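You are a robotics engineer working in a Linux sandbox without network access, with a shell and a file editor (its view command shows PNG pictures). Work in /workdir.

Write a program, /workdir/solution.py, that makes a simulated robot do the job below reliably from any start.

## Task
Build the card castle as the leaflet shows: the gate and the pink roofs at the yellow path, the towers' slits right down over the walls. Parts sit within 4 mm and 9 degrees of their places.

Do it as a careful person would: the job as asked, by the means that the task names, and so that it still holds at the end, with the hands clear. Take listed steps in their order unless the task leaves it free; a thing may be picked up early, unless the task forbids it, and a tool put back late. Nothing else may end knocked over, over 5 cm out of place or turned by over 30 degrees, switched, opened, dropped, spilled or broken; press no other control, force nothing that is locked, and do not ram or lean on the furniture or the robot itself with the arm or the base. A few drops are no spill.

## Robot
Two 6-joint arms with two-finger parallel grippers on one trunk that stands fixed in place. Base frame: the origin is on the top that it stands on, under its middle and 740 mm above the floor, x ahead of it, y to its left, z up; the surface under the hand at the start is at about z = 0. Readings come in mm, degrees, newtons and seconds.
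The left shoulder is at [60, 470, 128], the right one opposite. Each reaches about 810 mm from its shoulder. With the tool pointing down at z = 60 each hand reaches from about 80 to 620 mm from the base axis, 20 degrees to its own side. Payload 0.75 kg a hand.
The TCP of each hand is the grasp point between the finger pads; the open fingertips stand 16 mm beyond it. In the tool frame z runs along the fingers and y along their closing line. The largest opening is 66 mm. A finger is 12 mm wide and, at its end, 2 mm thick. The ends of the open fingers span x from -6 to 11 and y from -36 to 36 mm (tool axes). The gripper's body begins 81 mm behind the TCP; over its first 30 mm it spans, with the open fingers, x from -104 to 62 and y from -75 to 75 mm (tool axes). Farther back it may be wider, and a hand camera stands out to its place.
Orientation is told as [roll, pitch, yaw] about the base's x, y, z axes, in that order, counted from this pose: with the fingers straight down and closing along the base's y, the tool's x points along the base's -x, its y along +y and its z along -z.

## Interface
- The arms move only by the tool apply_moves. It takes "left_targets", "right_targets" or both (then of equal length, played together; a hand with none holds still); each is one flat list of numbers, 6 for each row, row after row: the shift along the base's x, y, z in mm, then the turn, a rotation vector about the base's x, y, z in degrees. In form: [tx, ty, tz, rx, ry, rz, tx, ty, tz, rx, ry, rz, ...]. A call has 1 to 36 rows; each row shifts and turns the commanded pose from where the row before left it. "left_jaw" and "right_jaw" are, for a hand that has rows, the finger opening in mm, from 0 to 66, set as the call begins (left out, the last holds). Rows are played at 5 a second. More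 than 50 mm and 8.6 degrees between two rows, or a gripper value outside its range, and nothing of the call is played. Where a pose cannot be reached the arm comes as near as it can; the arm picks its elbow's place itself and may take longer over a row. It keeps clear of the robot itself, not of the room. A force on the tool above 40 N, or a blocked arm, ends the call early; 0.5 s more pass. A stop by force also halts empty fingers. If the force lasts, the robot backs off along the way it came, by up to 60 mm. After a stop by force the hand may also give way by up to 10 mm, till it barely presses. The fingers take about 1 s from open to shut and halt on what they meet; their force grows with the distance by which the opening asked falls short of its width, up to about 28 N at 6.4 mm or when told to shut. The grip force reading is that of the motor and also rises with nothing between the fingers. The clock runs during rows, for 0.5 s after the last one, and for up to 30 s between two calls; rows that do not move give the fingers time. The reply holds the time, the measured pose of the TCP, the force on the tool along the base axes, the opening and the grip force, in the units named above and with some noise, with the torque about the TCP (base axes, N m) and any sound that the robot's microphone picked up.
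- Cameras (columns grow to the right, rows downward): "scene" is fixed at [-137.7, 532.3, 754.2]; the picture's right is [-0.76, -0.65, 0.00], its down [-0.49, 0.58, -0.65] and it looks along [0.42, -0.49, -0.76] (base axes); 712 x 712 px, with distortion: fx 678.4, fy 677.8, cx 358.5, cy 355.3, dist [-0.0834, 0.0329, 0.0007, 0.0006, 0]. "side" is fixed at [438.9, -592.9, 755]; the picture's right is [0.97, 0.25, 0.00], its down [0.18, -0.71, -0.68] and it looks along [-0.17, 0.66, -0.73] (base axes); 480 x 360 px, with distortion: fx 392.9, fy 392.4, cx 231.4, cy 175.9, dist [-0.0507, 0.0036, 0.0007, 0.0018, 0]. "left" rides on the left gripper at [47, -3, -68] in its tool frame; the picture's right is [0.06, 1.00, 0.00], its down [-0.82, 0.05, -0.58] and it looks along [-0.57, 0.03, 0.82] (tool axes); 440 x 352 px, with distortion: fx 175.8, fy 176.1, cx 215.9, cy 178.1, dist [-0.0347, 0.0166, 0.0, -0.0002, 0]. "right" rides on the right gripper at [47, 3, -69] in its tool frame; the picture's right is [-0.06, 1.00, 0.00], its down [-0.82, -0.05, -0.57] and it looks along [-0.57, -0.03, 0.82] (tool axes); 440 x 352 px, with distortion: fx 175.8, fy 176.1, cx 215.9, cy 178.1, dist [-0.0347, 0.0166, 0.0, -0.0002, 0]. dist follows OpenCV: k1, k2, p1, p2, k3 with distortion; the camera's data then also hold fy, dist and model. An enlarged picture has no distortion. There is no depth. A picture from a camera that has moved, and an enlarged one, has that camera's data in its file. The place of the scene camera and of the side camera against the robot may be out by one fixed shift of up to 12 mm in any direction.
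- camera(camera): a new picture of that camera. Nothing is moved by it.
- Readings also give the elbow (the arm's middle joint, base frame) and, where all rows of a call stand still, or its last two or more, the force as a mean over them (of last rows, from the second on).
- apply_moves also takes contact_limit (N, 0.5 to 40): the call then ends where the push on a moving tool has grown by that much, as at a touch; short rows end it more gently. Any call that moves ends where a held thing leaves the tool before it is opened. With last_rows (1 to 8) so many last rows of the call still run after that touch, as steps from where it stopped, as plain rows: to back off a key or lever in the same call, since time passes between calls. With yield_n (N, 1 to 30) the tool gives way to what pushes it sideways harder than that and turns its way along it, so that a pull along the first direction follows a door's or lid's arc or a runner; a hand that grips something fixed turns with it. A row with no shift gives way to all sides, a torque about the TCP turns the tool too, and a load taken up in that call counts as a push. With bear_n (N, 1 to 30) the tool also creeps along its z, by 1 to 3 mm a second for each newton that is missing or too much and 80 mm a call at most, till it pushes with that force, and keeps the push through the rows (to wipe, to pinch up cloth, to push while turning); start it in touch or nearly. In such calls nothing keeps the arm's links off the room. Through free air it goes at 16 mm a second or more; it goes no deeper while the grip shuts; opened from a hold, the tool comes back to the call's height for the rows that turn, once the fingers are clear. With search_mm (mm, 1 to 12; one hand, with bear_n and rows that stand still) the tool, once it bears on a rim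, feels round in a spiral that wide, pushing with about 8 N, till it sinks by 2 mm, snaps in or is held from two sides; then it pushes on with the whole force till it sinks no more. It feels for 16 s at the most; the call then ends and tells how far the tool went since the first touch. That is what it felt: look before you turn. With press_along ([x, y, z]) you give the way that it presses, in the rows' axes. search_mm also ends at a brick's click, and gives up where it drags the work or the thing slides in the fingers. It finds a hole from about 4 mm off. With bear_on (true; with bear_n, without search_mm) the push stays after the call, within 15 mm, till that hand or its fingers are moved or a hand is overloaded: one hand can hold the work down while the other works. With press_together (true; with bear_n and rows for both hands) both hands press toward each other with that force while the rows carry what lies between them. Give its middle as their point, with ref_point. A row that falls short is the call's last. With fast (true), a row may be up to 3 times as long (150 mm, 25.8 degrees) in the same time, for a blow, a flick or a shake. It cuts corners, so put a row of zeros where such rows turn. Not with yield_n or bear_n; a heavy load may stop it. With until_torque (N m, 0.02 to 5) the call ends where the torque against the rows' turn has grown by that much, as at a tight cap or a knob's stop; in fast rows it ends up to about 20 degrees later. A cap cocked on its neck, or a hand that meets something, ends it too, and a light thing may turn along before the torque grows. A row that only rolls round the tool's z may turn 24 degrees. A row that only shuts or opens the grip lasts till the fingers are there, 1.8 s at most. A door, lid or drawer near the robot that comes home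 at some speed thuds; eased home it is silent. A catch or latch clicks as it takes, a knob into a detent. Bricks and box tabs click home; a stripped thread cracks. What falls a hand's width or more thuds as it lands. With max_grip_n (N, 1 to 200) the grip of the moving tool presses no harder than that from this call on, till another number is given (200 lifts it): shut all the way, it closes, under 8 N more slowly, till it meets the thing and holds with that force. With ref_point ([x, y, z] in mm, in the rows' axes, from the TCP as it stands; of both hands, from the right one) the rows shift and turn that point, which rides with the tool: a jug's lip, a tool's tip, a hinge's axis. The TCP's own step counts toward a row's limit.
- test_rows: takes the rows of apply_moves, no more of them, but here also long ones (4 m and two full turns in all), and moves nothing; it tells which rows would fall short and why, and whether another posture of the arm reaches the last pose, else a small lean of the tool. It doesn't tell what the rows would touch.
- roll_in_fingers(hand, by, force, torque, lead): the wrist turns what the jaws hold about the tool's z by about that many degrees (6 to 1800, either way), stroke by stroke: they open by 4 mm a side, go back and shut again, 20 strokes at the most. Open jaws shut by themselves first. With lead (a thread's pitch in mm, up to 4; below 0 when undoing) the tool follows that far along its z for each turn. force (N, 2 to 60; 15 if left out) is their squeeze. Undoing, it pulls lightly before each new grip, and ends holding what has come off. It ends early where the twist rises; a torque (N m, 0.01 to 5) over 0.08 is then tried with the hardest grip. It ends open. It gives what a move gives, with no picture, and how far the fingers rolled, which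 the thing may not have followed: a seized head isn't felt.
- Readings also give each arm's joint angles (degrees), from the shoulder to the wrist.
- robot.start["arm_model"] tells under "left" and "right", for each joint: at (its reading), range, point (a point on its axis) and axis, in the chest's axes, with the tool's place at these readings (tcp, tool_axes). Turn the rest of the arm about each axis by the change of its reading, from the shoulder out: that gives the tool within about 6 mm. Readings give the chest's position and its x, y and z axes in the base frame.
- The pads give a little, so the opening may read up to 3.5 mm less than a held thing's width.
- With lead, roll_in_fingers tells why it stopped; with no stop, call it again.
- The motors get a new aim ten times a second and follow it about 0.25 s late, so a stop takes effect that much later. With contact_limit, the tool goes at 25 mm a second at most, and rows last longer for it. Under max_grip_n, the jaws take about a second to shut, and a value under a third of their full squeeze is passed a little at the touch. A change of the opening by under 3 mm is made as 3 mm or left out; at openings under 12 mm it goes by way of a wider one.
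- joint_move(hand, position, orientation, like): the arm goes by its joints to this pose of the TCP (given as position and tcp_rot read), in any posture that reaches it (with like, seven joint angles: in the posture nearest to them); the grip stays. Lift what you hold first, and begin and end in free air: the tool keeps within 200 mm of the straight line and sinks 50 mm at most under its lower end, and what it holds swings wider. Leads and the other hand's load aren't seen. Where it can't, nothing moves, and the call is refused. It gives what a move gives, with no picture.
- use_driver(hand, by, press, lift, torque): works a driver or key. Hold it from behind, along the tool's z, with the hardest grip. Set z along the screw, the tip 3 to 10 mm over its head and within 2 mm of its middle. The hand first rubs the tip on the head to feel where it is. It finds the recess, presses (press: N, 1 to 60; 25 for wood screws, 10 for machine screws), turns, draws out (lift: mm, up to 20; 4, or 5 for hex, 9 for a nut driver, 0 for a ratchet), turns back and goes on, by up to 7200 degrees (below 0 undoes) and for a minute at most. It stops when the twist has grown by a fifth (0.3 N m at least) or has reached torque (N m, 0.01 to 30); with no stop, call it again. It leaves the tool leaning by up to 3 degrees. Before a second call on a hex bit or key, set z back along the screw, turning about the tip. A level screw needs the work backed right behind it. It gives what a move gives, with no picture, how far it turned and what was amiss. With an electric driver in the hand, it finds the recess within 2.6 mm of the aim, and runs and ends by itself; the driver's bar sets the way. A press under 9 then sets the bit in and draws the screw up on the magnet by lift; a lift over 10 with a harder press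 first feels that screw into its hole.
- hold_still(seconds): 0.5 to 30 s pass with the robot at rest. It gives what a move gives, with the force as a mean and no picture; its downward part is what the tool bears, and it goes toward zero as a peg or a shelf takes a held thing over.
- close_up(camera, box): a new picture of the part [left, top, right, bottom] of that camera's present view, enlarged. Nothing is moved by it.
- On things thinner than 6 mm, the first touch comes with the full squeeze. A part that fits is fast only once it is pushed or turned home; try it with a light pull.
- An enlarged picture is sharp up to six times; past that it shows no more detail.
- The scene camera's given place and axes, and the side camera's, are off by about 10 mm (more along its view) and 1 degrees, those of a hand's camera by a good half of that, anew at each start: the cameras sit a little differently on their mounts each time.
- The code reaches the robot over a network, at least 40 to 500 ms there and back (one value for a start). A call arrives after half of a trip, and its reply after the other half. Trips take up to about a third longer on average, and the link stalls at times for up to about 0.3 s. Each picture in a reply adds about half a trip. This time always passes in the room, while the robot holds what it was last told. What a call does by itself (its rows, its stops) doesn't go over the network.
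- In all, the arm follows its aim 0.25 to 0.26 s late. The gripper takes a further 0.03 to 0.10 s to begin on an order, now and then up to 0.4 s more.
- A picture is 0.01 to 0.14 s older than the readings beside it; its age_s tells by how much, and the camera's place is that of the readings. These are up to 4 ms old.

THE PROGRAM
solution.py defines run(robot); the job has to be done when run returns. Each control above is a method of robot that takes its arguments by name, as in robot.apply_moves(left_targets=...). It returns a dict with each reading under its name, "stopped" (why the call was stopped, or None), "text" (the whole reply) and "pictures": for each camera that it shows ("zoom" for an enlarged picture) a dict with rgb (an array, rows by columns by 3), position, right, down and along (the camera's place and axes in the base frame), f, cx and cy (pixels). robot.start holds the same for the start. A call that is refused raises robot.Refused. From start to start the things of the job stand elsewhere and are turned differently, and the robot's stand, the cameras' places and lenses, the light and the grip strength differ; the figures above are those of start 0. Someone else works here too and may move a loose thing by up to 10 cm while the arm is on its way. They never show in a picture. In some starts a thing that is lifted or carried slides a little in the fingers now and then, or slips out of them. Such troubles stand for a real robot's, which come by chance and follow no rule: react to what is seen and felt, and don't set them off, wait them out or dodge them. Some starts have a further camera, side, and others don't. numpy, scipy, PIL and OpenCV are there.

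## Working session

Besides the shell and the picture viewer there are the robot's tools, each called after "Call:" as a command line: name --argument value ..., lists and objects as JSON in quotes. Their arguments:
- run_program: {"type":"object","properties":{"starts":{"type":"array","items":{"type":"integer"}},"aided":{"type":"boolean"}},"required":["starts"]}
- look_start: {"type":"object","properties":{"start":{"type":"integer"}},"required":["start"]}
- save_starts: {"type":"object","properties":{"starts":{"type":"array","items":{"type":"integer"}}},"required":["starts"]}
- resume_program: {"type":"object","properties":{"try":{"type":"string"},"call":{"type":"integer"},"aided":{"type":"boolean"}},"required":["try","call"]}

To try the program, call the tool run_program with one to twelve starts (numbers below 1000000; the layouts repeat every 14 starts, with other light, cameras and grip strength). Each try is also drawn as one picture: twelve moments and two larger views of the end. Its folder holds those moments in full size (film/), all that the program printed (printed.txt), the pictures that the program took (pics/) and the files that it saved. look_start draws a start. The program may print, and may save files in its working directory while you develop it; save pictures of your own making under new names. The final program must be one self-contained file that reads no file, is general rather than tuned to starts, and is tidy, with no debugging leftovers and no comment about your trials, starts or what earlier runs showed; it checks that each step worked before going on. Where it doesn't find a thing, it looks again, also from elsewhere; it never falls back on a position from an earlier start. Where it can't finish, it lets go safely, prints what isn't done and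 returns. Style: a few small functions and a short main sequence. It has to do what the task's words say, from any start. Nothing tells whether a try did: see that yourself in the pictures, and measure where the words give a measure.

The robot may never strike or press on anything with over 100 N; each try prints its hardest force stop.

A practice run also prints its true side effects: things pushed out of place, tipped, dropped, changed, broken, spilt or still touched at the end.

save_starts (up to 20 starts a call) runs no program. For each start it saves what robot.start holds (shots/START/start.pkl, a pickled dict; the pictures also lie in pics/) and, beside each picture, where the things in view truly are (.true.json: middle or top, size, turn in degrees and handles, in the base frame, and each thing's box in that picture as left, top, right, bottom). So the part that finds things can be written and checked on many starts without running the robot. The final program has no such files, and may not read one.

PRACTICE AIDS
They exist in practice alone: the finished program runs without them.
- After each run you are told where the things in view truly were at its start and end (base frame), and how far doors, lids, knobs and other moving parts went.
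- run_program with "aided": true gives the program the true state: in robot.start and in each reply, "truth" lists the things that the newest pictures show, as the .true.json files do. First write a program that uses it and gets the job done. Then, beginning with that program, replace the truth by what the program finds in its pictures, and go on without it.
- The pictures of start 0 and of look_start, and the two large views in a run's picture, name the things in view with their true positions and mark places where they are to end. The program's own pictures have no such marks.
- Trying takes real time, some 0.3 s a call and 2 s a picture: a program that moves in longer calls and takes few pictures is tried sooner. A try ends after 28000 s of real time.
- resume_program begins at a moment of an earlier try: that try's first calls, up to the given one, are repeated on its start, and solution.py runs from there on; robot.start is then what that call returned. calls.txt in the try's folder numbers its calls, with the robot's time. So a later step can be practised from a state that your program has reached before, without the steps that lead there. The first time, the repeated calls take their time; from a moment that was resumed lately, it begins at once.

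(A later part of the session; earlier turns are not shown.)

```bash
cd /workdir; cat src/h_main.py; cat src/g_act.py
```

```text
# ---------------------------------------------------------------- looking over the table, and the job itself

PATIENCE = 7  # how many troubles to bear at one stage of the castle

# Stances (x, y, z, turn, lean) to take pictures from; the low ones are for the empty base only.
REST = 280, 450, 300, 0, 0
HIGH_TOUR = [(330, 420, 290, -140, -5), (340, 260, 290, -175, -10), (330, 90, 290, -160, 0),
             PARKED, (330, 130, 290, -60, 0), (250, 330, 300, -20, -5), (200, 150, 300, 0, -10),
             (220, 130, 280, 65, -10), (160, 210, 290, 90, -5), (150, 260, 280, -140, -15)]
LOW_TOUR = [(210, 400, 300, -90, 0), (210, 290, 300, -90, 10), (200, 300, 260, -180, 0), (200, 150, 260, -180, 0),
            (170, 0, 190, -180, -25), (190, -20, 180, -90, -25), (210, 170, 290, -90, 10), (140, 20, 180, 0, 30),
            (190, -10, 180, 30, 18)]


def tour(arm, stances, jitter=np.zeros(5)):
    views = []
    for stance in stances:
        with contextlib.suppress(Trouble):
            arm.swing(arm.stance(*stance + jitter))
        views.append(arm.look())
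    arm.swing(arm.stance(*REST))
    return views


def get_bearings(table, arms):
    """Calibrate cameras and arms on the base; the pictures taken for that."""
    views = []
    for arm in arms:
        x, y, z = arm.pose[:3, 3]
        arm.glide(shifted(arm.pose, [min(x, 330) - x, 0, max(0, 280 - z) * (abs(y) > 200)]), 40)
        arm.swing(arm.stance(*REST), jaw=66)
    for arm in arms:
        for stance in LOW_TOUR[:4]:
            arm.swing(arm.stance(*stance))
            if calibrate_camera(arm):
                break
        own = tour(arm, LOW_TOUR) + tour(arm, HIGH_TOUR)
        calibrate_colours(arm, own)
        views += own
    table.base = calibrate_arms(arms, views)
    return views


def look_again(table, arms):
    """New pictures of the whole table, from stances a little off the earlier ones."""
    inspect(table, arms)
    for arm in arms:
        arm.swing(arm.stance(*REST), jaw=66)
    jitter = table.rng.uniform([-10, 0, 0, -15, -6], [10, 25, 15, 15, 6])
    views = [view for arm in arms for view in tour(arm, HIGH_TOUR, jitter)]
    near, scenery = views_of(views, table.base[:3, 3], 8), table.scenery(base=False)
    fit = fit_model(near, BASE, table.base, [6, 6, 2, 0.3, 0.3, 2], scenery, (10, 5, 3))
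    log("base again", gap(table.base, fit.pose), fit.share)
    if fit.share < 0.55:
        fits = [fit_model(near, BASE, found.pose, [9, 9, 9, 3, 3, 3]) for found in map(find_base, near) if found]
        if not fits:
            raise Trouble("the base isn't seen")
        fit = max(fits, key=lambda fit: fit.count)
        fit.pose = path_first(fit.pose, views)
    table.move_base(fit.pose)
    return views


def check_loose(table, views):
    """Forget the loose parts that the pictures don't show where they were; those that need a closer look."""
    doubtful = []
    for part in table.loose():
        fit = fit_model(views_of(views, part.middle), part.kind.solids, part.pose, [4, 4, 4, 3, 3, 3],
                        table.scenery(but=part), (4, 3))
        log("known", part.name, part.middle.round(), gap(part.pose, fit.pose), fit.share)
        if fit.share < 0.45 or np.abs(gap(part.pose, fit.pose)).max() > 10:
            table.parts.remove(part)
        elif fit.share < 0.6 or part.suspect:
            doubtful.append(part)
    return doubtful


def take_stock(table, arms, views):
    """Find out from the pictures where every part is, and which ones sit in their places."""
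    log("survey", snapshot(table, views))
    doubtful, phantoms = check_loose(table, views), []
    for enough in (0.58, 0.48):
        if len(table.parts) < len(PLACES):
            votes = Votes(views, table.parts)
            table.leaflet = find_leaflet(views, votes, table.rng) if table.leaflet is None else table.leaflet
            doubtful += find_parts(table, views, votes, enough, phantoms)
        phantoms, doubtful = [part for part in doubtful if not study(table, arms, views, part)], []
    walls = table.of_kind(WALL)
    if walls and not any(wall.gate for wall in walls):
        darkness = [door_darkness(table, views, wall) for wall in walls]
        log("doors", darkness)
        walls[np.argmax(darkness)].gate = max(darkness) > 0.3
    if table.spots is None:
        table.spots = resting_spots(table, arms, Votes(views, table.parts).flat_spots())
        table.rack = table.slots()
    for name, places in table.work_left():
        for part, place in itertools.product(table.loose(), places):
            if part.name == name and table.is_seated(part, place):
                part.place = place
    log("stock", [(p.name, p.middle.round(), round(p.tilt), p.place) for p in table.parts], len(table.spots))


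def run(robot):
    table, arms = Table(), [Arm(robot, name) for name in ("left", "right")]
    troubles = []  # for each, how many parts had been built in
    while troubles.count(len(table.built())) < PATIENCE:
        try:
            take_stock(table, arms, get_bearings(table, arms) if table.base is None else look_again(table, arms))
            if len(table.parts) < len(PLACES) and troubles.count(len(table.built())) < 3:
                raise Trouble("not all parts are seen")
            while table.work_left():
                make_move(table, arms)
            if not inspect(table, arms):
                raise Trouble("not all that is built sits in its place")
            print("The castle is built.")
            return
        except (Trouble, robot.Refused, ValueError) as trouble:  # the last comes from pictures that show too little
            print(f"Looking again: {trouble}.")
            log("!! TROUBLE", trouble, len(REC), __import__("traceback").format_exc() * isinstance(trouble, ValueError))
            troubles.append(len(table.built()))
            table.mishaps += [arm.pose for arm in arms]
            for arm in arms:
                with contextlib.suppress(Trouble, robot.Refused, ValueError):
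                    free_hand(table, arms, arm)
    print("Not done:", ", ".join(f"{len(places)} x {name}" for name, places in table.work_left()) or "the last check")


# ---------------------------------------------------------------- moving about and looking closely

PARKED = 325, 280, 280, -122, -27  # a stance: x, y, z, turn and lean


def bulk(arm):
    """Balls that cover the hand and what it holds."""
    held = [np.insert(apply(arm.held, arm.part.kind.coarse), 3, 3.0, axis=1)] if arm.part else []
    return np.concatenate([hand_balls(arm.opening), *held])


def travel(table, arm, goal, **options):
    """Move the hand, with the part that it holds, to the goal by a free way."""
    route = plan_route(arm, goal, table.obstacles(arm.part), bulk(arm))
    if route is None:
        table.mishaps.append(goal)
        raise Trouble("there is no free way")
    arm.follow(route, **options)


def park(table, arms, but=None):
    """Take the open hands out of the way, to where their cameras see the castle from two corners."""
    for arm in sorted(arms, key=lambda arm: arm.pose[1, 3] * arm.side):
        goal = arm.stance(*PARKED)
        if arm is not but and np.linalg.norm(gap(arm.pose, goal)[:3]) > 30:
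            travel(table, arm, goal, jaw=66)


def refit(table, views, part, doubt, guesses=None, reaches=(14, 8, 4, 3), enough=0.5):
    """Correct a part's pose from pictures, trying guesses till a fit is convincing; whether it was seen."""
    scenery, fit = table.scenery(but=part), Fit(part.pose)
    for guess in [part.pose] if guesses is None else guesses:
        fit = max(fit, fit_model(views, part.kind.solids, guess, doubt, scenery, reaches), key=Fit.merit)
        if fit.share > 0.82:
            break
    log("refit", part.name, gap(part.pose, fit.pose), fit.share, [int(fit.count)], *[shot(view, part.kind.solids, fit.pose, scenery) for view in views])
    seen = fit.share > enough and fit.count > 30
    if seen:
        part.pose = fit.pose
    return seen


def refit_built(table, views, part):
    """Correct the pose of a part in the castle, where a wall may lean either way; whether it was seen."""
    guesses = table.base @ PLACES[part.place] @ part.kind.leans[:1 if table.is_covered(part) else None]
    return refit(table, views, part, [1, 1, 1, 1.5, 1.5, 1.5], guesses, (5, 3), enough=0.35)


def refit_base(table, view, doubt=(3, 3, 1.5, 0.3, 0.3, 1)):
    """Correct the poses of the base and of all that is built on it; whether it was seen."""
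    fit = fit_model([view], BASE, table.base, doubt, table.scenery(base=False), (10, 5, 3))
    log("base", gap(table.base, fit.pose), fit.share, fit.count, shot(view, BASE, fit.pose, table.scenery(base=False)))
    seen = fit.share > 0.5 and fit.count > 40
    if seen:
        table.move_base(fit.pose)
    return seen


def refit_castle(table, view, place):
    """Correct the castle's pose by the base or, at a roof's place, by the tower under it; whether that was seen."""
    if place < 8:
        return refit_base(table, view)
    tower, = table.supports(place)
    known = tower.pose
    seen = refit(table, [view], tower, [3, 3, 2, 0.3, 0.3, 1], reaches=(12, 6, 3))
    change, tower.pose = tower.pose @ inv(known), known
    table.move_base(change @ table.base)
    return seen


def align(table, view):
    """Correct a picture's pose so that it shows the base where that is known to be; whether it shows it."""
    known = table.base
    seen = refit_base(table, view, (6, 6, 4, 1, 1, 1.5))
    view.move(known @ inv(table.base))
    table.move_base(known)
    return seen


def inspect(table, arms):
    """Look at the castle with both parked hands; whether its uppermost parts sit in their places."""
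    park(table, arms)
    views = [arm.look(apply(table.base, 60 * Z), 300) for arm in arms]
    if not any(refit_base(table, view, (6, 6, 4, 1, 1, 1.5)) for view in views):
        return False
    views, built = [view for view in views if align(table, view)], table.built()
    for part in sorted(built, key=lambda part: -part.place):
        seen = refit_built(table, views, part)
        log("   built", part.name, part.place, gap(PLACES[part.place], inv(table.base) @ part.pose), truth_of(part))
        if not table.is_covered(part) and not (seen and table.is_seated(part, part.place)):
            part.place, part.suspect = None, True
    return table.built() == built


def walk_round(table, arms, point, count=3):
    """Enlarged pictures of a point, taken aslant from sides that lie as far apart as can be."""
    obstacles, balls, views, turns = table.obstacles(), hand_balls(66), [], []
    choices = [(arm, turn, pointing(point, turn, -40) @ frame(at=[-15, 0, -150]))
               for arm in arms for turn in range(0, 360, 15)]
    choices = [(arm, turn, pose) for arm, turn, pose in choices
               if arm.leeway(raised(pose, (0, 60))).min() > 3 and clearance(obstacles, pose[None], balls) > 15]
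    for _ in range(count if choices else 0):
        arm, turn, pose = max(choices, key=lambda choice: min([120] + [abs(wrap(choice[1] - done)) for done in turns])
                              + point[1] * choice[0].side / 10)
        park(table, arms, but=arm)
        travel(table, arm, pose)
        views.append(arm.look(point, 170))
        turns.append(turn)
    return views


def study(table, arms, views, part):
    """Look closely at a part that the pictures leave in doubt, and forget it if it isn't there; whether it is."""
    close = walk_round(table, arms, part.middle)
    for view in close if table.is_on_base(part) else []:
        align(table, view)
    views += close
    part.darkness = part.darkness * (not part.suspect)
    before = part.pose  # dev
    fit = confirm(table, close or views_of(views, part.middle), part, np.array([8, 8, 8, 8, 8, 8]))
    log("study", part.name, part.middle.round(), gap(before, fit.pose), fit.share, *[shot(view, part.kind.solids, fit.pose, table.scenery(but=part)) for view in close])
    part.suspect = False
    if fit.share < 0.45 or overlaps(table, part, but=part):
        table.parts.remove(part)
    return part in table.parts


# ---------------------------------------------------------------- taking a part and putting it down

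GRIP = 6  # newtons
JOGS = [(0, 0, 0), (0, 0, 0), (0.9, 0.9, 0), (-0.9, -0.9, 0), (0.9, -0.9, 0), (-0.9, 0.9, 0)]


def settle(arm, held, goal, within):
    """Correct the hand's pose till the point that it carries rests at the goal."""
    for _ in range(8):
        miss = gap(arm.pose @ held, goal)
        if np.hypot(*miss[:2]) < within and abs(miss[2]) < 2 * within:
            return
        arm.glide(goal @ inv(held), 3)


def lower(arm, start, goal):
    """Lower the hand in short steps till it is there or is held up; how far it then is above the goal."""
    way, lags, sag = gap(start, goal), [0.0], arm.sag
    count = int(-way[2] / 3) + 1
    for share in [*np.arange(1, count + 1) / count, 1, 1]:
        aim = nudged(start, way * share)
        arm.glide(aim, 1.5)
        lags.append(-gap(arm.pose, aim)[2])
        if min(lags[-2:]) > 3.5 or arm.load > 12 or gap(arm.pose, goal)[2] > -0.8:
            break
    arm.sag = sag
    return -gap(arm.pose, goal)[2]


def spot(table, arm, part):
    """Correct the pose of a part that lies under the hand."""
    doubt = np.array([5, 5, 4, 3, 3, 4])
    guesses = [nudged(part.pose, table.rng.normal(0, doubt * size)) for size in np.linspace(0, 1.6, 30)]
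    if not refit(table, [arm.look(part.middle, 140)], part, doubt, guesses):
        raise Trouble(f"a {part.name} isn't where it was")


def grip(table, move):
    """Come down over the part and shut the fingers on it."""
    arm, part, grasp, grazing = move.arm, move.part, move.grasp, move.manner == "grazing"
    travel(table, arm, shifted(part.pose @ grasp, 55 * Z))
    spot(table, arm, part)
    arm.glide(shifted(part.pose @ grasp, 12 * Z), 8)
    settle(arm, inv(grasp), shifted(part.pose, 12 * Z), 1.5)
    spot(table, arm, part)
    settle(arm, inv(grasp), shifted(part.pose, 10 * Z), 1.5)
    if lower(arm, shifted(part.pose @ grasp, 10 * Z), shifted(part.pose @ grasp, -2 * grazing * Z)) > 3 + 3 * grazing:
        raise Trouble("the fingers met something")
    arm.set_jaw(0, rows=8, max_grip_n=GRIP)
    for _ in range(3 * grazing):
        if arm.opening > move.holds.width + 1:  # the fingertips stick to the ground
            arm.glide(shifted(arm.pose, Z), 0.2)
    log("gripped", arm.opening, arm.grip, gap(arm.pose, part.pose @ grasp))
    arm.part, arm.held, arm.holds, part.place = part, inv(arm.pose) @ part.pose, move.holds, None


def pick(table, move):
    """Take the part and lift it."""
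    grip(table, move)
    move.arm.glide(shifted(move.arm.pose, 18 * Z), 3)
    move.arm.glide(shifted(move.arm.pose, 30 * Z), 8)
    check_hold(table, move.arm)


def drag(table, move):
    """Draw the part along without lifting it."""
    grip(table, move)
    move.arm.part = None  # it stays on the ground, so there is never anything to put down
    move.arm.glide(move.goal @ move.grasp, 2)
    move.part.pose = move.goal
    move.arm.set_jaw(move.holds.opening)
    move.arm.glide(shifted(move.arm.pose, 50 * Z), 5)


def watch(arm):
    """An enlarged picture of the held part's lower end and what is round it."""
    view = arm.look(apply(arm.pose @ arm.held, 0.3 * arm.part.kind.top * Z), 150)
    arm.part.pose = arm.pose @ arm.held
    return view


def is_holding(arm):
    return arm.part is not None and abs(arm.opening - arm.holds.width + 1) < 5


def check_hold(table, arm):
    """See how the part sits in the fingers, where it may have swung or slid."""
    if not is_holding(arm):
        raise Trouble(f"the {arm.part.name} isn't in the fingers")
    view, pivot = watch(arm), frame(at=[3.5, 0, 13])
    guesses = [shifted(arm.pose @ pivot @ frame(swing * Y) @ inv(pivot) @ arm.held, slide * Z)
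               for swing in sorted(range(-60, 61, 6), key=abs) for slide in (0, 6, -6, 12, -12)]
    if not refit(table, [view], arm.part, [3, 3, 3, 4, 4, 4], guesses):
        raise Trouble(f"the {arm.part.name} has slipped")
    if arm.part.kind is TOWER:
        find_slits(table, [view], arm.part)
        refit(table, [view], arm.part, [3, 3, 3, 4, 4, 4])
    arm.held = inv(arm.pose) @ arm.part.pose


def entry_offset(table, place):
    """The shift and turn (base's axes) that bring a place's part over the tops of the parts that it has to meet."""
    offset = np.zeros(6)
    for part in table.supports(place):
        pose, seat = inv(table.base) @ part.pose, PLACES[part.place]
        if part.kind is WALL:
            top = apply(PLACES[place], WALL_SHOULDER * Z)
            offset[:3] += seat[:3, 1] * ((pose[:3, 3] - top) @ pose[:3, 1]) * np.sign(pose[:3, 1] @ seat[:3, 1])
        else:
            offset[:3] += apply(pose, TOWER_TOP * Z) - apply(seat, TOWER_TOP * Z)
    return offset


def vantage(table, arm, near, points):
    """A free pose, not far from another one, from which the hand camera sees the points past the held part."""
    steps = table.rng.normal([0, 0, 40, 0, 0, 0], [50, 50, 25, 12, 12, 12], (600, 6))
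    steps[::3, 3:] *= 2.5
    poses = np.array([nudged(near, step) for step in steps])
    free = (arm.leeway(poses) > 2) & (clearance(table.obstacles(arm.part), poses, bulk(arm)) > 20)

    def merit(pose):
        lens, hand = arm.sight(pose), [(arm.part.kind.solids, pose @ arm.held), (finger_model(arm.opening), pose)]
        hidden = cast_rays(hand, lens.eye, unit(points - lens.eye))[0] >= 0
        detour = np.linalg.norm(gap(near, pose) * [1, 1, 1, 4, 4, 4])
        return (lens.holds(lens.project(points), 20) & ~hidden).mean() - detour / 500

    return max(poses[free][:200], key=merit, default=near)


def size_up(table, arm, place, hover):
    """From beside a place, correct the poses of the castle and of the parts that the held one has to meet."""
    site, entry = table.base @ PLACES[place], arm.part.kind.entry
    travel(table, arm, vantage(table, arm, hover, apply(site, grid([-20, 10, 40], [-20, 10, 40], [0, entry]))))
    arm.part.pose = arm.pose @ arm.held
    if not refit_castle(table, arm.look(), place):
        raise Trouble("the castle isn't where it was")
    view = arm.look(apply(site, [15, 15, 0.6 * entry]), 170)
    refit_castle(table, view, place)
    for part in table.supports(place):
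        refit_built(table, [view], part)


def sink_to(table, arm, place, aim, height):
    """Bring the held part down to a pose on the base, jogging it where it catches; whether it got there."""
    part, sag, free = arm.part, arm.sag, height > arm.part.kind.entry
    for attempt, jog in enumerate(JOGS):
        goal = table.base @ shifted(aim, jog) @ inv(arm.held)
        if any(jog) and not free:
            arm.sag = sag
            arm.glide(shifted(goal, (arm.pose[2, 3] - goal[2, 3] + 3) * Z), 1.5)
        arm.glide(goal, 1.5 if gap(arm.pose, goal)[2] > -10 else 3)
        view = watch(arm)
        refit_castle(table, view, place)
        seen = refit(table, [view], part, [2, 2, 2, 3, 3, 3], raised(part.pose, (0, 4, 8, -4, 12)))
        miss, slide = gap(part.pose, table.base @ aim), gap(arm.pose @ arm.held, part.pose)
        log("  insert", height, miss, round(arm.load))
        if not seen or np.hypot(*slide[3:5]) > 7:
            return False
        free = height - max(miss[2], 0) > part.kind.entry
        if free or np.abs(slide).max() > 2:
            arm.held = inv(arm.pose) @ part.pose
        astray = free and height < part.kind.entry + 5 and np.hypot(*miss[:2]) > 1.5
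        if (miss[2] > (-2 if height else -1.2) and not astray) or (attempt and miss[2] > -2.5):
            return True
    return False


def insert(table, arm, place, seat):
    """Lower the held part into its seat, looking after each step; whether it went in."""
    offset = entry_offset(table, place)
    log("offset", offset[:3] @ seat[:3, :3])
    return all(sink_to(table, arm, place, shifted(nudged(seat, share * offset), height * Z), height)
               for height, share in arm.part.kind.way_in)


def let_go(arm):
    arm.glide(shifted(arm.pose, 1.5 * Z), 0.45, jaw=arm.holds.opening)
    arm.part = None
    arm.glide(shifted(arm.pose, 15 * Z), 3)
    with contextlib.suppress(Trouble):  # as far as the arm can
        arm.glide(shifted(arm.pose, 35 * Z), 10)


def build_in(table, arm, place):
    """Carry the held part to its place in the castle and put it in."""
    part, kind, unseen = arm.part, arm.part.kind, False
    for _ in range(6):
        place, seat = easiest_seat(table, arm, place)
        if kind is TOWER or unseen:
            size_up(table, arm, place, shifted(table.base @ seat, (kind.entry + 20) * Z) @ inv(arm.held))
        over = shifted(nudged(seat, entry_offset(table, place)), (kind.entry + 20) * Z)
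        travel(table, arm, table.base @ over @ inv(arm.held))
        check_hold(table, arm)
        if np.abs(gap(part.pose, table.base @ over)[3:]).max() > 5:
            continue
        if not (refit_castle(table, arm.look(), place) or kind is TOWER or unseen):
            unseen = True
        elif insert(table, arm, place, seat):
            part.place = place
            return let_go(arm)
        else:
            arm.glide(shifted(arm.pose, (kind.entry + 20 - gap(table.base @ seat, arm.pose @ arm.held)[2]) * Z), 3)
            check_hold(table, arm)
    raise Trouble(f"the {part.name} doesn't go in")


def set_down(table, arms, arm, goal=None):
    """Leave the held part on the table: at the goal, if there is one and the hand can still take it there."""
    for arrived in (False, True, True, True):
        if goal is None or easiest_goal(table, arm, goal[None], 0) is None:
            goals, costs = resting_poses(table, arms, arm.part)
            best = easiest_goal(table, arm, goals, costs)
            if best is None:
                break
            goal = goals[best]
        elif arrived:
            start = shifted(goal, 10 * Z) @ inv(arm.held)
            arm.glide(start, 4)
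            lower(arm, start, goal @ inv(arm.held))
            arm.part.pose = settled(arm.part.kind, goal)
            return let_go(arm)
        travel(table, arm, shifted(goal, 35 * Z) @ inv(arm.held))
        with contextlib.suppress(Trouble):
            check_hold(table, arm)
    raise Trouble(f"there is nowhere to put the {arm.part.name}")


def choose_move(table, arms):
    """The most wanted move that an arm can really make."""
    for _ in range(12):
        move = next(filter(None, possible_moves(table, arms, *table.work_left()[0])), None)
        if move is None:
            break
        park(table, arms, but=move.arm)
        move.arm.set_jaw(move.holds.opening)
        barred = [pose for pose in (move.part.pose @ move.grasp, move.goal @ move.grasp) if not move.arm.reaches(pose)]
        if not barred:
            return move
        log("barred", [pose[:3, 3].round() for pose in barred])
        table.refused += barred
    raise Trouble(f"no {table.work_left()[0][0]} can be taken")


def make_move(table, arms):
    """Build the next part in, or first move one that is in the way or lies badly."""
    move = choose_move(table, arms)
    log("== move", move.part.name, move.part.middle.round(), move.place, move.goal[:3, 3].round(), move.arm.name, move.cost, np.degrees(np.arctan2(move.grasp[2, 0], -move.grasp[2, 2])), len(REC))
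    move.part.suspect = True
    if move.place is not None:
        pick(table, move)
        build_in(table, move.arm, move.place)
        if not inspect(table, arms):
            raise Trouble("not all that is built sits in its place")
        move.part.suspect = False
        return
    if move.manner == "dragging":
        drag(table, move)
    else:
        pick(table, move)
        set_down(table, arms, move.arm, move.goal)
    move.part.suspect, move.part.moves = False, move.part.moves + 1
    if not study(table, arms, [], move.part):
        raise Trouble(f"the {move.part.name} didn't stay where it was put")


def free_hand(table, arms, arm):
    """After trouble, put down what the hand still holds, open it and raise it."""
    if is_holding(arm):
        with contextlib.suppress(Trouble):
            set_down(table, arms, arm)
    if is_holding(arm):
        height = apply(arm.pose @ arm.held, arm.part.kind.cloud)[:, 2].min()
        lower(arm, arm.pose, shifted(arm.pose, -max(height - 3, 1) * Z))
    arm.set_jaw(min(66, arm.opening + 8), rows=3)
    arm.part = None
    arm.glide(shifted(arm.pose, np.clip(200 - arm.pose[2, 3], 0, 80) * Z), 6)
```

```bash
cd /workdir; cat src/d_arm.py; cat src/a_geom.py; cat dev/p7.py dev/p2.py dev/p3.py
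```

```text
# ---------------------------------------------------------------- the arms

UPPER_ARM, BEND, FOREARM, HAND = 305.9, 11.24, 300.0, 199.8
TOOL_DOWN = np.diag([-1.0, 1, -1])
JOINT_ENDS = np.array([[-76.5, -103, 3, -174.5, 0, -174.5], [174, 69.5, 177, 174.5, 125.5, 174.5]])  # of the left arm
WORKING_RANGES = np.array([[-76, -90, 28, -150, 15, -173], [64, 68, 160, 150, 124, 173]])
SAG = np.array([0, -0.4, -0.45, 0, 0, 0])  # how far a joint at rest is aimed beyond its reading


def spin(axis, degrees):
    """Rotation matrices about x (0), y (1) or z (2)."""
    cos, sin = np.cos(np.radians(degrees)), np.sin(np.radians(degrees))
    a, b = (axis + 1) % 3, (axis + 2) % 3
    R = np.zeros(np.shape(degrees) + (3, 3))
    R[..., axis, axis], R[..., a, a], R[..., b, b], R[..., b, a], R[..., a, b] = 1, cos, cos, sin, -sin
    return R


def shoulder(side):
    return np.array([60.0, 470.0 * side, 128.0])


def tool_pose(side, joints):
    """The tool's pose for joint angles (any number of sets)."""
    q = np.moveaxis(np.asarray(joints, float), -1, 0)
    waist = spin(2, q[0])
    forearm = waist @ spin(1, q[1] + q[2])
    T = np.tile(np.eye(4), q.shape[1:] + (1, 1))
    T[..., :3, :3] = forearm @ spin(2, q[3]) @ spin(1, q[4]) @ spin(2, q[5])
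    T[..., :3, 3] = (shoulder(side) + UPPER_ARM * (waist @ spin(1, q[1] + BEND))[..., 2]
                     + FOREARM * forearm[..., 2] + HAND * T[..., :3, 2])
    return T


def joint_angles(side, T):
    """The joint angles for tool poses (any number); out of reach, the arm is stretched toward them."""
    x, y, z = np.moveaxis(T[..., :3, 3] - HAND * T[..., :3, 2] - shoulder(side), -1, 0)
    reach = np.sqrt(x * x + y * y + z * z)
    waist, slope = np.degrees(np.arctan2(y, x)), np.degrees(np.arctan2(np.hypot(x, y), z))
    upper, lower = (np.degrees(np.arccos(np.clip((a * a + reach ** 2 - b * b) / (2 * a * reach), -1, 1)))
                    for a, b in ((UPPER_ARM, FOREARM), (FOREARM, UPPER_ARM)))
    W = np.swapaxes(spin(2, waist) @ spin(1, slope + lower), -1, -2) @ T[..., :3, :3]
    wrist = np.degrees([np.arctan2(W[..., 1, 2], W[..., 0, 2]), np.arccos(np.clip(W[..., 2, 2], -1, 1)),
                        np.arctan2(W[..., 2, 1], -W[..., 2, 0])])
    return np.stack([waist, slope - upper - BEND, upper + lower + BEND, *wrist], -1)


def friction(joints):
    """By how many degrees each joint trails its aim; at the shoulder that grows with the reach."""
    reach = UPPER_ARM * np.sin(np.radians(joints[1] + BEND)) + FOREARM * np.sin(np.radians(joints[1] + joints[2]))
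    return np.array([0.14, max(0.32, 0.0017 * reach), 0.32, 0.13, 0.14, 0.13])


def pointing(at, turn, lean):
    """A tool pose with the fingers down, leant about their closing line and turned about z."""
    return frame(spin(2, turn) @ spin(1, lean) @ TOOL_DOWN, at)


class Trouble(Exception):
    """Something isn't as planned, so the table has to be looked at afresh."""


class Arm:
    """One arm with its hand camera. Poses are true ones: the readings with the joints' offsets added."""

    def __init__(self, robot, name):
        self.robot, self.name, self.side = robot, name, 1 if name == "left" else -1
        self.offsets, self.cast, self.mirror = np.zeros(6), np.zeros(2), np.array([self.side, 1, 1, 1, 1, 1])
        self.clear = None  # where its pictures show past the fingers
        self.part = self.held = self.holds = None  # what it holds, with its pose in the hand and the kind of grasp
        self.note(robot.start)
        self.camera = View(robot.start["pictures"][name])
        self.told_mount = self.mount = inv(self.read) @ self.camera.pose
        self.lens_places = []  # where each picture was told to be from, against the reading before it
        self.start_over(robot.start)

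    def start_over(self, reply):
        """Have the motors aimed at the pose that a reply reads; a stop does that by itself."""
        self.told, self.sag = self.read, SAG
        if not reply.get("stopped"):
            with contextlib.suppress(self.robot.Refused):
                self.note(self.robot.joint_move(hand=self.name, position=reply[self.name + "_position"],
                                                orientation=reply[self.name + "_tcp_rot"],
                                                like=reply[self.name + "_joint angles"]))

    def note(self, reply):
        turn = Rotation.from_euler("xyz", reply[self.name + "_tcp_rot"], degrees=True).as_matrix()
        self.read = frame(turn @ TOOL_DOWN, reply[self.name + "_position"])
        self.opening = reply[self.name + "_gripper_width"]
        self.load = reply[self.name + "_force"][2]  # how hard the hand is held up
        self.grip = reply[self.name + "_grip_force"]  # dev

    def note_picture(self, view):
        """Take the reading from a picture's place: the arm may have settled since its last reply."""
        self.lens_places.append((np.c_[self.read[:3, :3], np.eye(3)], view.eye - self.read[:3, 3]))
        on_tool, bias = np.linalg.lstsq(*map(np.concatenate, zip(*self.lens_places)), rcond=1e-3)[0].reshape(2, 3)
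        self.read = shifted(view.pose, -bias) @ inv(frame(self.told_mount[:3, :3], on_tool))

    @property
    def joints(self):
        return joint_angles(self.side, self.read) + self.offsets

    @property
    def pose(self):
        return tool_pose(self.side, self.joints)

    def stance(self, x, y, z, turn, lean):
        """A tool pose as given for the left arm, mirrored for the right one."""
        return pointing([x, y * self.side, z], turn * self.side, lean)

    def leeway(self, poses):
        """By how many degrees the joints stay within their ranges at these poses."""
        q = (joint_angles(self.side, poses) - self.offsets) * self.mirror
        return np.minimum(q - WORKING_RANGES[0], WORKING_RANGES[1] - q).min(-1)

    def play(self, aims, jaw=None, **options):
        """Play rows that take the motors' aim through these joint angles."""
        rows = []
        for aim in aims:
            start = joint_angles(self.side, self.told)
            way = tool_pose(self.side, np.linspace(start, aim, 9))
            size = max(row_size(a, b) for a, b in zip(way, way[1:]))
            for T in tool_pose(self.side, np.linspace(start, aim, int(8 * size) + 2)[1:]):
                rows.append(gap(self.told, T))
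                self.told = T
        if jaw is not None:
            options[self.name + "_jaw"] = float(jaw)
        for first in range(0, len(rows), 36):
            options[self.name + "_targets"] = np.ravel(rows[first:first + 36]).tolist()
            reply = self.robot.apply_moves(**options)
            self.note(reply)
            if reply["stopped"] or "out of reach" in reply["text"]:
                self.start_over(reply)
                raise Trouble(reply["stopped"] or "out of reach")

    def follow(self, path, **options):
        """Move through joint angles, leading each joint by its friction in the way that it goes."""
        path = np.asarray(path)
        steps = np.diff(np.r_[[self.joints], path], axis=0)
        slack = joint_angles(self.side, self.told) + self.offsets - self.joints
        aims = []
        for joints, step in zip(path, steps):
            eager = np.clip(np.abs(step) / (0.25 * friction(joints)), 0, 1)
            slack = slack + eager * (self.sag + np.sign(step) * friction(joints) - slack)
            aims.append(np.clip((joints - self.offsets + slack) * self.mirror, *JOINT_ENDS) * self.mirror)
        before = self.joints
        self.play(aims, **options)
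        slack, lag, moved = aims[-1] + self.offsets - self.joints, friction(self.joints), self.joints - before
        steady = (np.abs(moved) > 0.1) & (steps * np.sign(moved) > -0.02).all(0)
        self.sag = np.clip(self.sag + steady * (slack - np.sign(moved) * lag - self.sag) / 2, slack - lag, slack + lag)

    def glide(self, goal, pace=12.0, **options):
        """Move the tool in a straight line, by pace mm a row."""
        start = self.pose
        step = gap(start, goal)
        count = int(max(np.linalg.norm(step[:3]), 4 * np.linalg.norm(step[3:])) / pace) + 1
        poses = np.array([nudged(start, step * (k + 1) / count) for k in range(count)])
        self.follow(joint_angles(self.side, poses), **options)

    def swing(self, goal, **options):
        """Move to a pose by the joints' shortest way."""
        self.follow([joint_angles(self.side, goal)] * 2, **options)

    def reaches(self, goal):
        """Whether the hand can come down to a pose without meeting the robot itself."""
        descent = joint_angles(self.side, np.array([shifted(goal, height * Z) for height in (70, 50, 30, 10, -2)]))
        approach = np.linspace(joint_angles(self.side, self.told), descent[0] - self.offsets, 12)
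        way = tool_pose(self.side, np.r_[approach, descent[1:] - self.offsets])
        rows = [gap(a, b) for a, b in zip(way, way[1:])]
        reply = self.robot.test_rows(**{self.name + "_targets": np.ravel(rows).tolist()})
        return not any(f" {row} (" in reply["text"] for row in range(12, 16))  # the last of those that fall short

    def set_jaw(self, opening, rows=5, **options):
        self.play([joint_angles(self.side, self.told)] * rows, jaw=opening, **options)

    def sight(self, pose):
        """The hand camera's lens at a pose of the tool."""
        self.camera.pose = pose @ self.mount
        return self.camera

    def look(self, at=None, span=None):
        """A picture of the hand camera; with a point and a span in mm, an enlarged one of that spot."""
        if at is None:
            picture = self.robot.camera(camera=self.name)["pictures"][self.name]
        else:
            whole = self.sight(self.pose)
            half = whole.size / whole.size[1] * whole.focal * span / 2 / np.linalg.norm(at - whole.eye)
            half = np.clip(half, whole.size / 12, whole.size / 2 - 1)
            middle = np.clip(whole.project(at), half, whole.size - 1 - half)
            box = np.r_[middle - half, middle + half].round().astype(int).tolist()
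            picture = self.robot.close_up(camera=self.name, box=box)["pictures"]["zoom"]
        view = View(picture, cast=self.cast)
        self.note_picture(view)
        view.arm, view.joints, view.close = self, joint_angles(self.side, self.read), at is not None
        view.pose, view.hand = self.pose @ self.mount, [(finger_model(self.opening, 0.8), self.pose)]
        return view


def row_size(A, B):
    """The step between two poses as a share of what one row may do."""
    step = gap(A, B)
    return max(np.linalg.norm(step[:3]) / 42, np.linalg.norm(step[3:]) / 7.5)
import contextlib
import itertools

import cv2
import numpy as np
from scipy.ndimage import gaussian_filter, map_coordinates
from scipy.optimize import least_squares
from scipy.spatial import ConvexHull, cKDTree
from scipy.spatial.transform import Rotation

# ---------------------------------------------------------------- geometry (mm, degrees)

X, Y, Z = np.eye(3)


def unit(v):
    return v / np.maximum(np.linalg.norm(v, axis=-1, keepdims=True), 1e-9)


def frame(turn=(0, 0, 0), at=(0, 0, 0)):
    """A 4 x 4 pose from a rotation (matrix or rotation vector) and a place."""
    T = np.eye(4)
    T[:3, :3] = turn if np.ndim(turn) == 2 else cv2.Rodrigues(np.radians(np.asarray(turn, float)))[0]
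    T[:3, 3] = at
    return T


def inv(T):
    return np.linalg.inv(T)


def apply(T, points):
    return np.asarray(points, float) @ T[:3, :3].T + T[:3, 3]


def shifted(T, by):
    return frame(at=by) @ T


def gap(A, B):
    """The shift and the rotation vector that take pose A to pose B."""
    turn = Rotation.from_matrix(B[:3, :3] @ A[:3, :3].T).as_rotvec(degrees=True)
    return np.r_[B[:3, 3] - A[:3, 3], turn]


def nudged(T, step):
    return frame(frame(step[3:])[:3, :3] @ T[:3, :3], T[:3, 3] + step[:3])


def angle(a, b):
    return np.degrees(np.arccos(np.clip(unit(a) @ unit(b), -1, 1)))


def heading(v):
    return np.degrees(np.arctan2(v[1], v[0]))


def wrap(a):
    return (a + 180) % 360 - 180


def grid(*axes):
    return np.stack(np.meshgrid(*axes, indexing="ij"), -1).reshape(-1, len(axes)).astype(float)
exec(open('/workdir/dev/p3.py').read().split("if __name__")[0])
d=load(sys.argv[1]); tb,views,A,truth=restore(d,int(sys.argv[2])); arms=mkarms(A)
print([a.offsets for a in arms])
for p in tb.loose():
    print(p.name,p.middle.round(),round(p.tilt))
    ob=tb.obstacles(p); H=p.kind.holds
    for a in arms:
        c=pick_costs(a,H,p.pose); ok=np.flatnonzero(np.isfinite(c))
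        cr=np.array([crowding(ob,p.pose@H.poses[k],hand_balls(H.opening))[0] for k in ok])
        desc=lambda k:(round(np.degrees(np.arctan2(H.poses[k][2,0],-H.poses[k][2,2]))),round(heading((p.pose@H.poses[k])[:3,1])))
        print(' ',a.name,len(ok),np.isfinite(cr).sum(),[(*desc(k),round(float(c[k]+x),1)) for k,x in zip(ok,cr) if np.isfinite(x)][:14])
        if len(ok) and not np.isfinite(cr).any():
            for k in ok[np.argsort(c[ok])][:14]:
                balls=hand_balls(H.opening); P=raised(p.pose@H.poses[k],(0,20,45,70))
                cc=balls[:, :3] @ np.swapaxes(P[:, :3, :3], 1, 2) + P[:, None, :3, 3]
                dd,ii=ob.query(cc); r=np.minimum(dd,cc[...,2]-2)-balls[:,3]; j=np.unravel_index(r.argmin(),r.shape)
                print('     ',desc(k),round(c[k],1),round(r.min(),1),j[0],balls[j[1]],ob.data[ii[j]].round())
exec(open('/workdir/dev/p1.py').read().split("def one(s)")[0].replace("exec(open('/workdir/dev/d2.py').read().split(\"def one\")[0])","exec(open('/workdir/dev/d2.py').read().split('def '+'one')[0])"))
def setup(s):
    tb=Table(); arms=[Arm(R(0),n) for n in('left','right')]
    f=f'/tmp/setup_{s}.pkl'
    if not os.path.exists(f):
        _,V,tb.base,T=survey(f'017_start{s}'); clear(_,V)
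        vo=getvotes(s,V); tb.leaflet=find_leaflet(V,vo,tb.rng)
        tb.parts=[Part({k.name:k for k in KINDS}[n],p) for n,p in pickle.load(open(f'/tmp/tb_{s}.pkl','rb'))]
        W=tb.of_kind(WALL); max(W,key=lambda w:door_darkness(tb,V,w)).gate=True
        vo=Votes(V,tb.parts)
        pickle.dump((tb.base,tb.leaflet,[(p.kind.name,p.pose,p.gate) for p in tb.parts],vo.flat_spots()),open(f,'wb'))
    tb.base,tb.leaflet,P,flat=pickle.load(open(f,'rb')); tb.parts=[]
    for n,p,g in P:
        q=Part({k.name:k for k in KINDS}[n],p); q.gate=g; tb.parts.append(q)
    class V: 
        def flat_spots(s): return flat
    tb.spots=resting_spots(tb,arms,flat); tb.flat=flat; tb.rack=tb.slots()
    return tb,arms
def picture(tb,name='/tmp/a.png',extra=()):
    im=np.full((800,1100,3),255,np.uint8)
    def px(P): return np.c_[550-P[:,1],620-P[:,0]].round().astype(int)
    def dots(P,c,r=1):
        for u in px(np.asarray(P)): cv2.circle(im,tuple(map(int,u)),r,c,-1)
    dots(tb.flat,(200,200,200)); dots(tb.spots,(0,180,0)); dots(tb.obstacles().data[::3],(0,0,0),0)
    for P,c in extra: dots(P,c,3)
    cv2.imwrite(name,im)
def plan(s):
    tb,arms=setup(s); out=[]; t0=time.time()
    while tb.work_left() and len(out)<22:
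        m=next(filter(None,possible_moves(tb,arms,*tb.work_left()[0])),None)
        if m is None: out.append('NONE'); break
        lean=np.degrees(np.arctan2(m.grasp[2,0],-m.grasp[2,2]))
        out.append(f"{m.part.name[0]}{m.place if m.place is not None else '[t%.0f>%.0f,%.0f,t%.0f,h%.0f]'%(m.part.tilt,*m.goal[:2,3],angle(m.goal[:3,2],Z),heading(m.goal[:3,2]))}{m.arm.name[0]}{m.cost:.0f}/{lean:.0f}"+(m.manner[0].upper() if m.manner!='plain' else '')+'L'*int(m.part.tilt>30))
        m.part.pose,m.part.place=m.goal,m.place; m.part.moves+=m.place is None
    return f"{s} {len(tb.spots)} "+' '.join(out)+f" {time.time()-t0:.0f}s"
if __name__=='__main__':
    with Pool(2) as P: print(*P.map(plan,eval(sys.argv[1]),1),sep='\n')
# why a fallen wall can't be taken
exec(open('/workdir/dev/env.py').read())
def mkarms(A):
    arms=[]
    for side in (1,-1):
        a=Arm.__new__(Arm); a.side=side; a.name='left' if side>0 else 'right'; a.offsets=A[side].offsets; a.mirror=np.array([side,1,1,1,1,1]); arms.append(a)
    return arms
if __name__=='__main__':
  for run in sys.argv[1:]:
    d=load(run); tb,views,A,truth=restore(d,-1); arms=mkarms(A)
    for p in tb.loose():
        if p.kind is WALL and p.tilt>12:
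            print(run,p.middle,p.tilt,p.pose[:3,2])
            ob=tb.obstacles(p); H=WALL.holds
            for a in arms:
                c=pick_costs(a,H,p.pose); ok=np.flatnonzero(np.isfinite(c))
                cr=np.array([crowding(ob,p.pose@H.poses[k],hand_balls(39),H.manners[k]=='grazing')[0] for k in ok])
                print(a.name,len(ok),np.isfinite(cr).sum(),[(round(np.degrees(np.arctan2(H.poses[k][2,0],-H.poses[k][2,2]))),H.manners[k][0],round(c[k]+x,1)) for k,x in zip(ok,cr) if np.isfinite(x)][:12])
            t=time.time(); m=plan_aside(tb,arms,p); print('aside',m and (m.cost,m.arm.name,m.holds.width,m.goal[:3,3]),round(time.time()-t,1))
```

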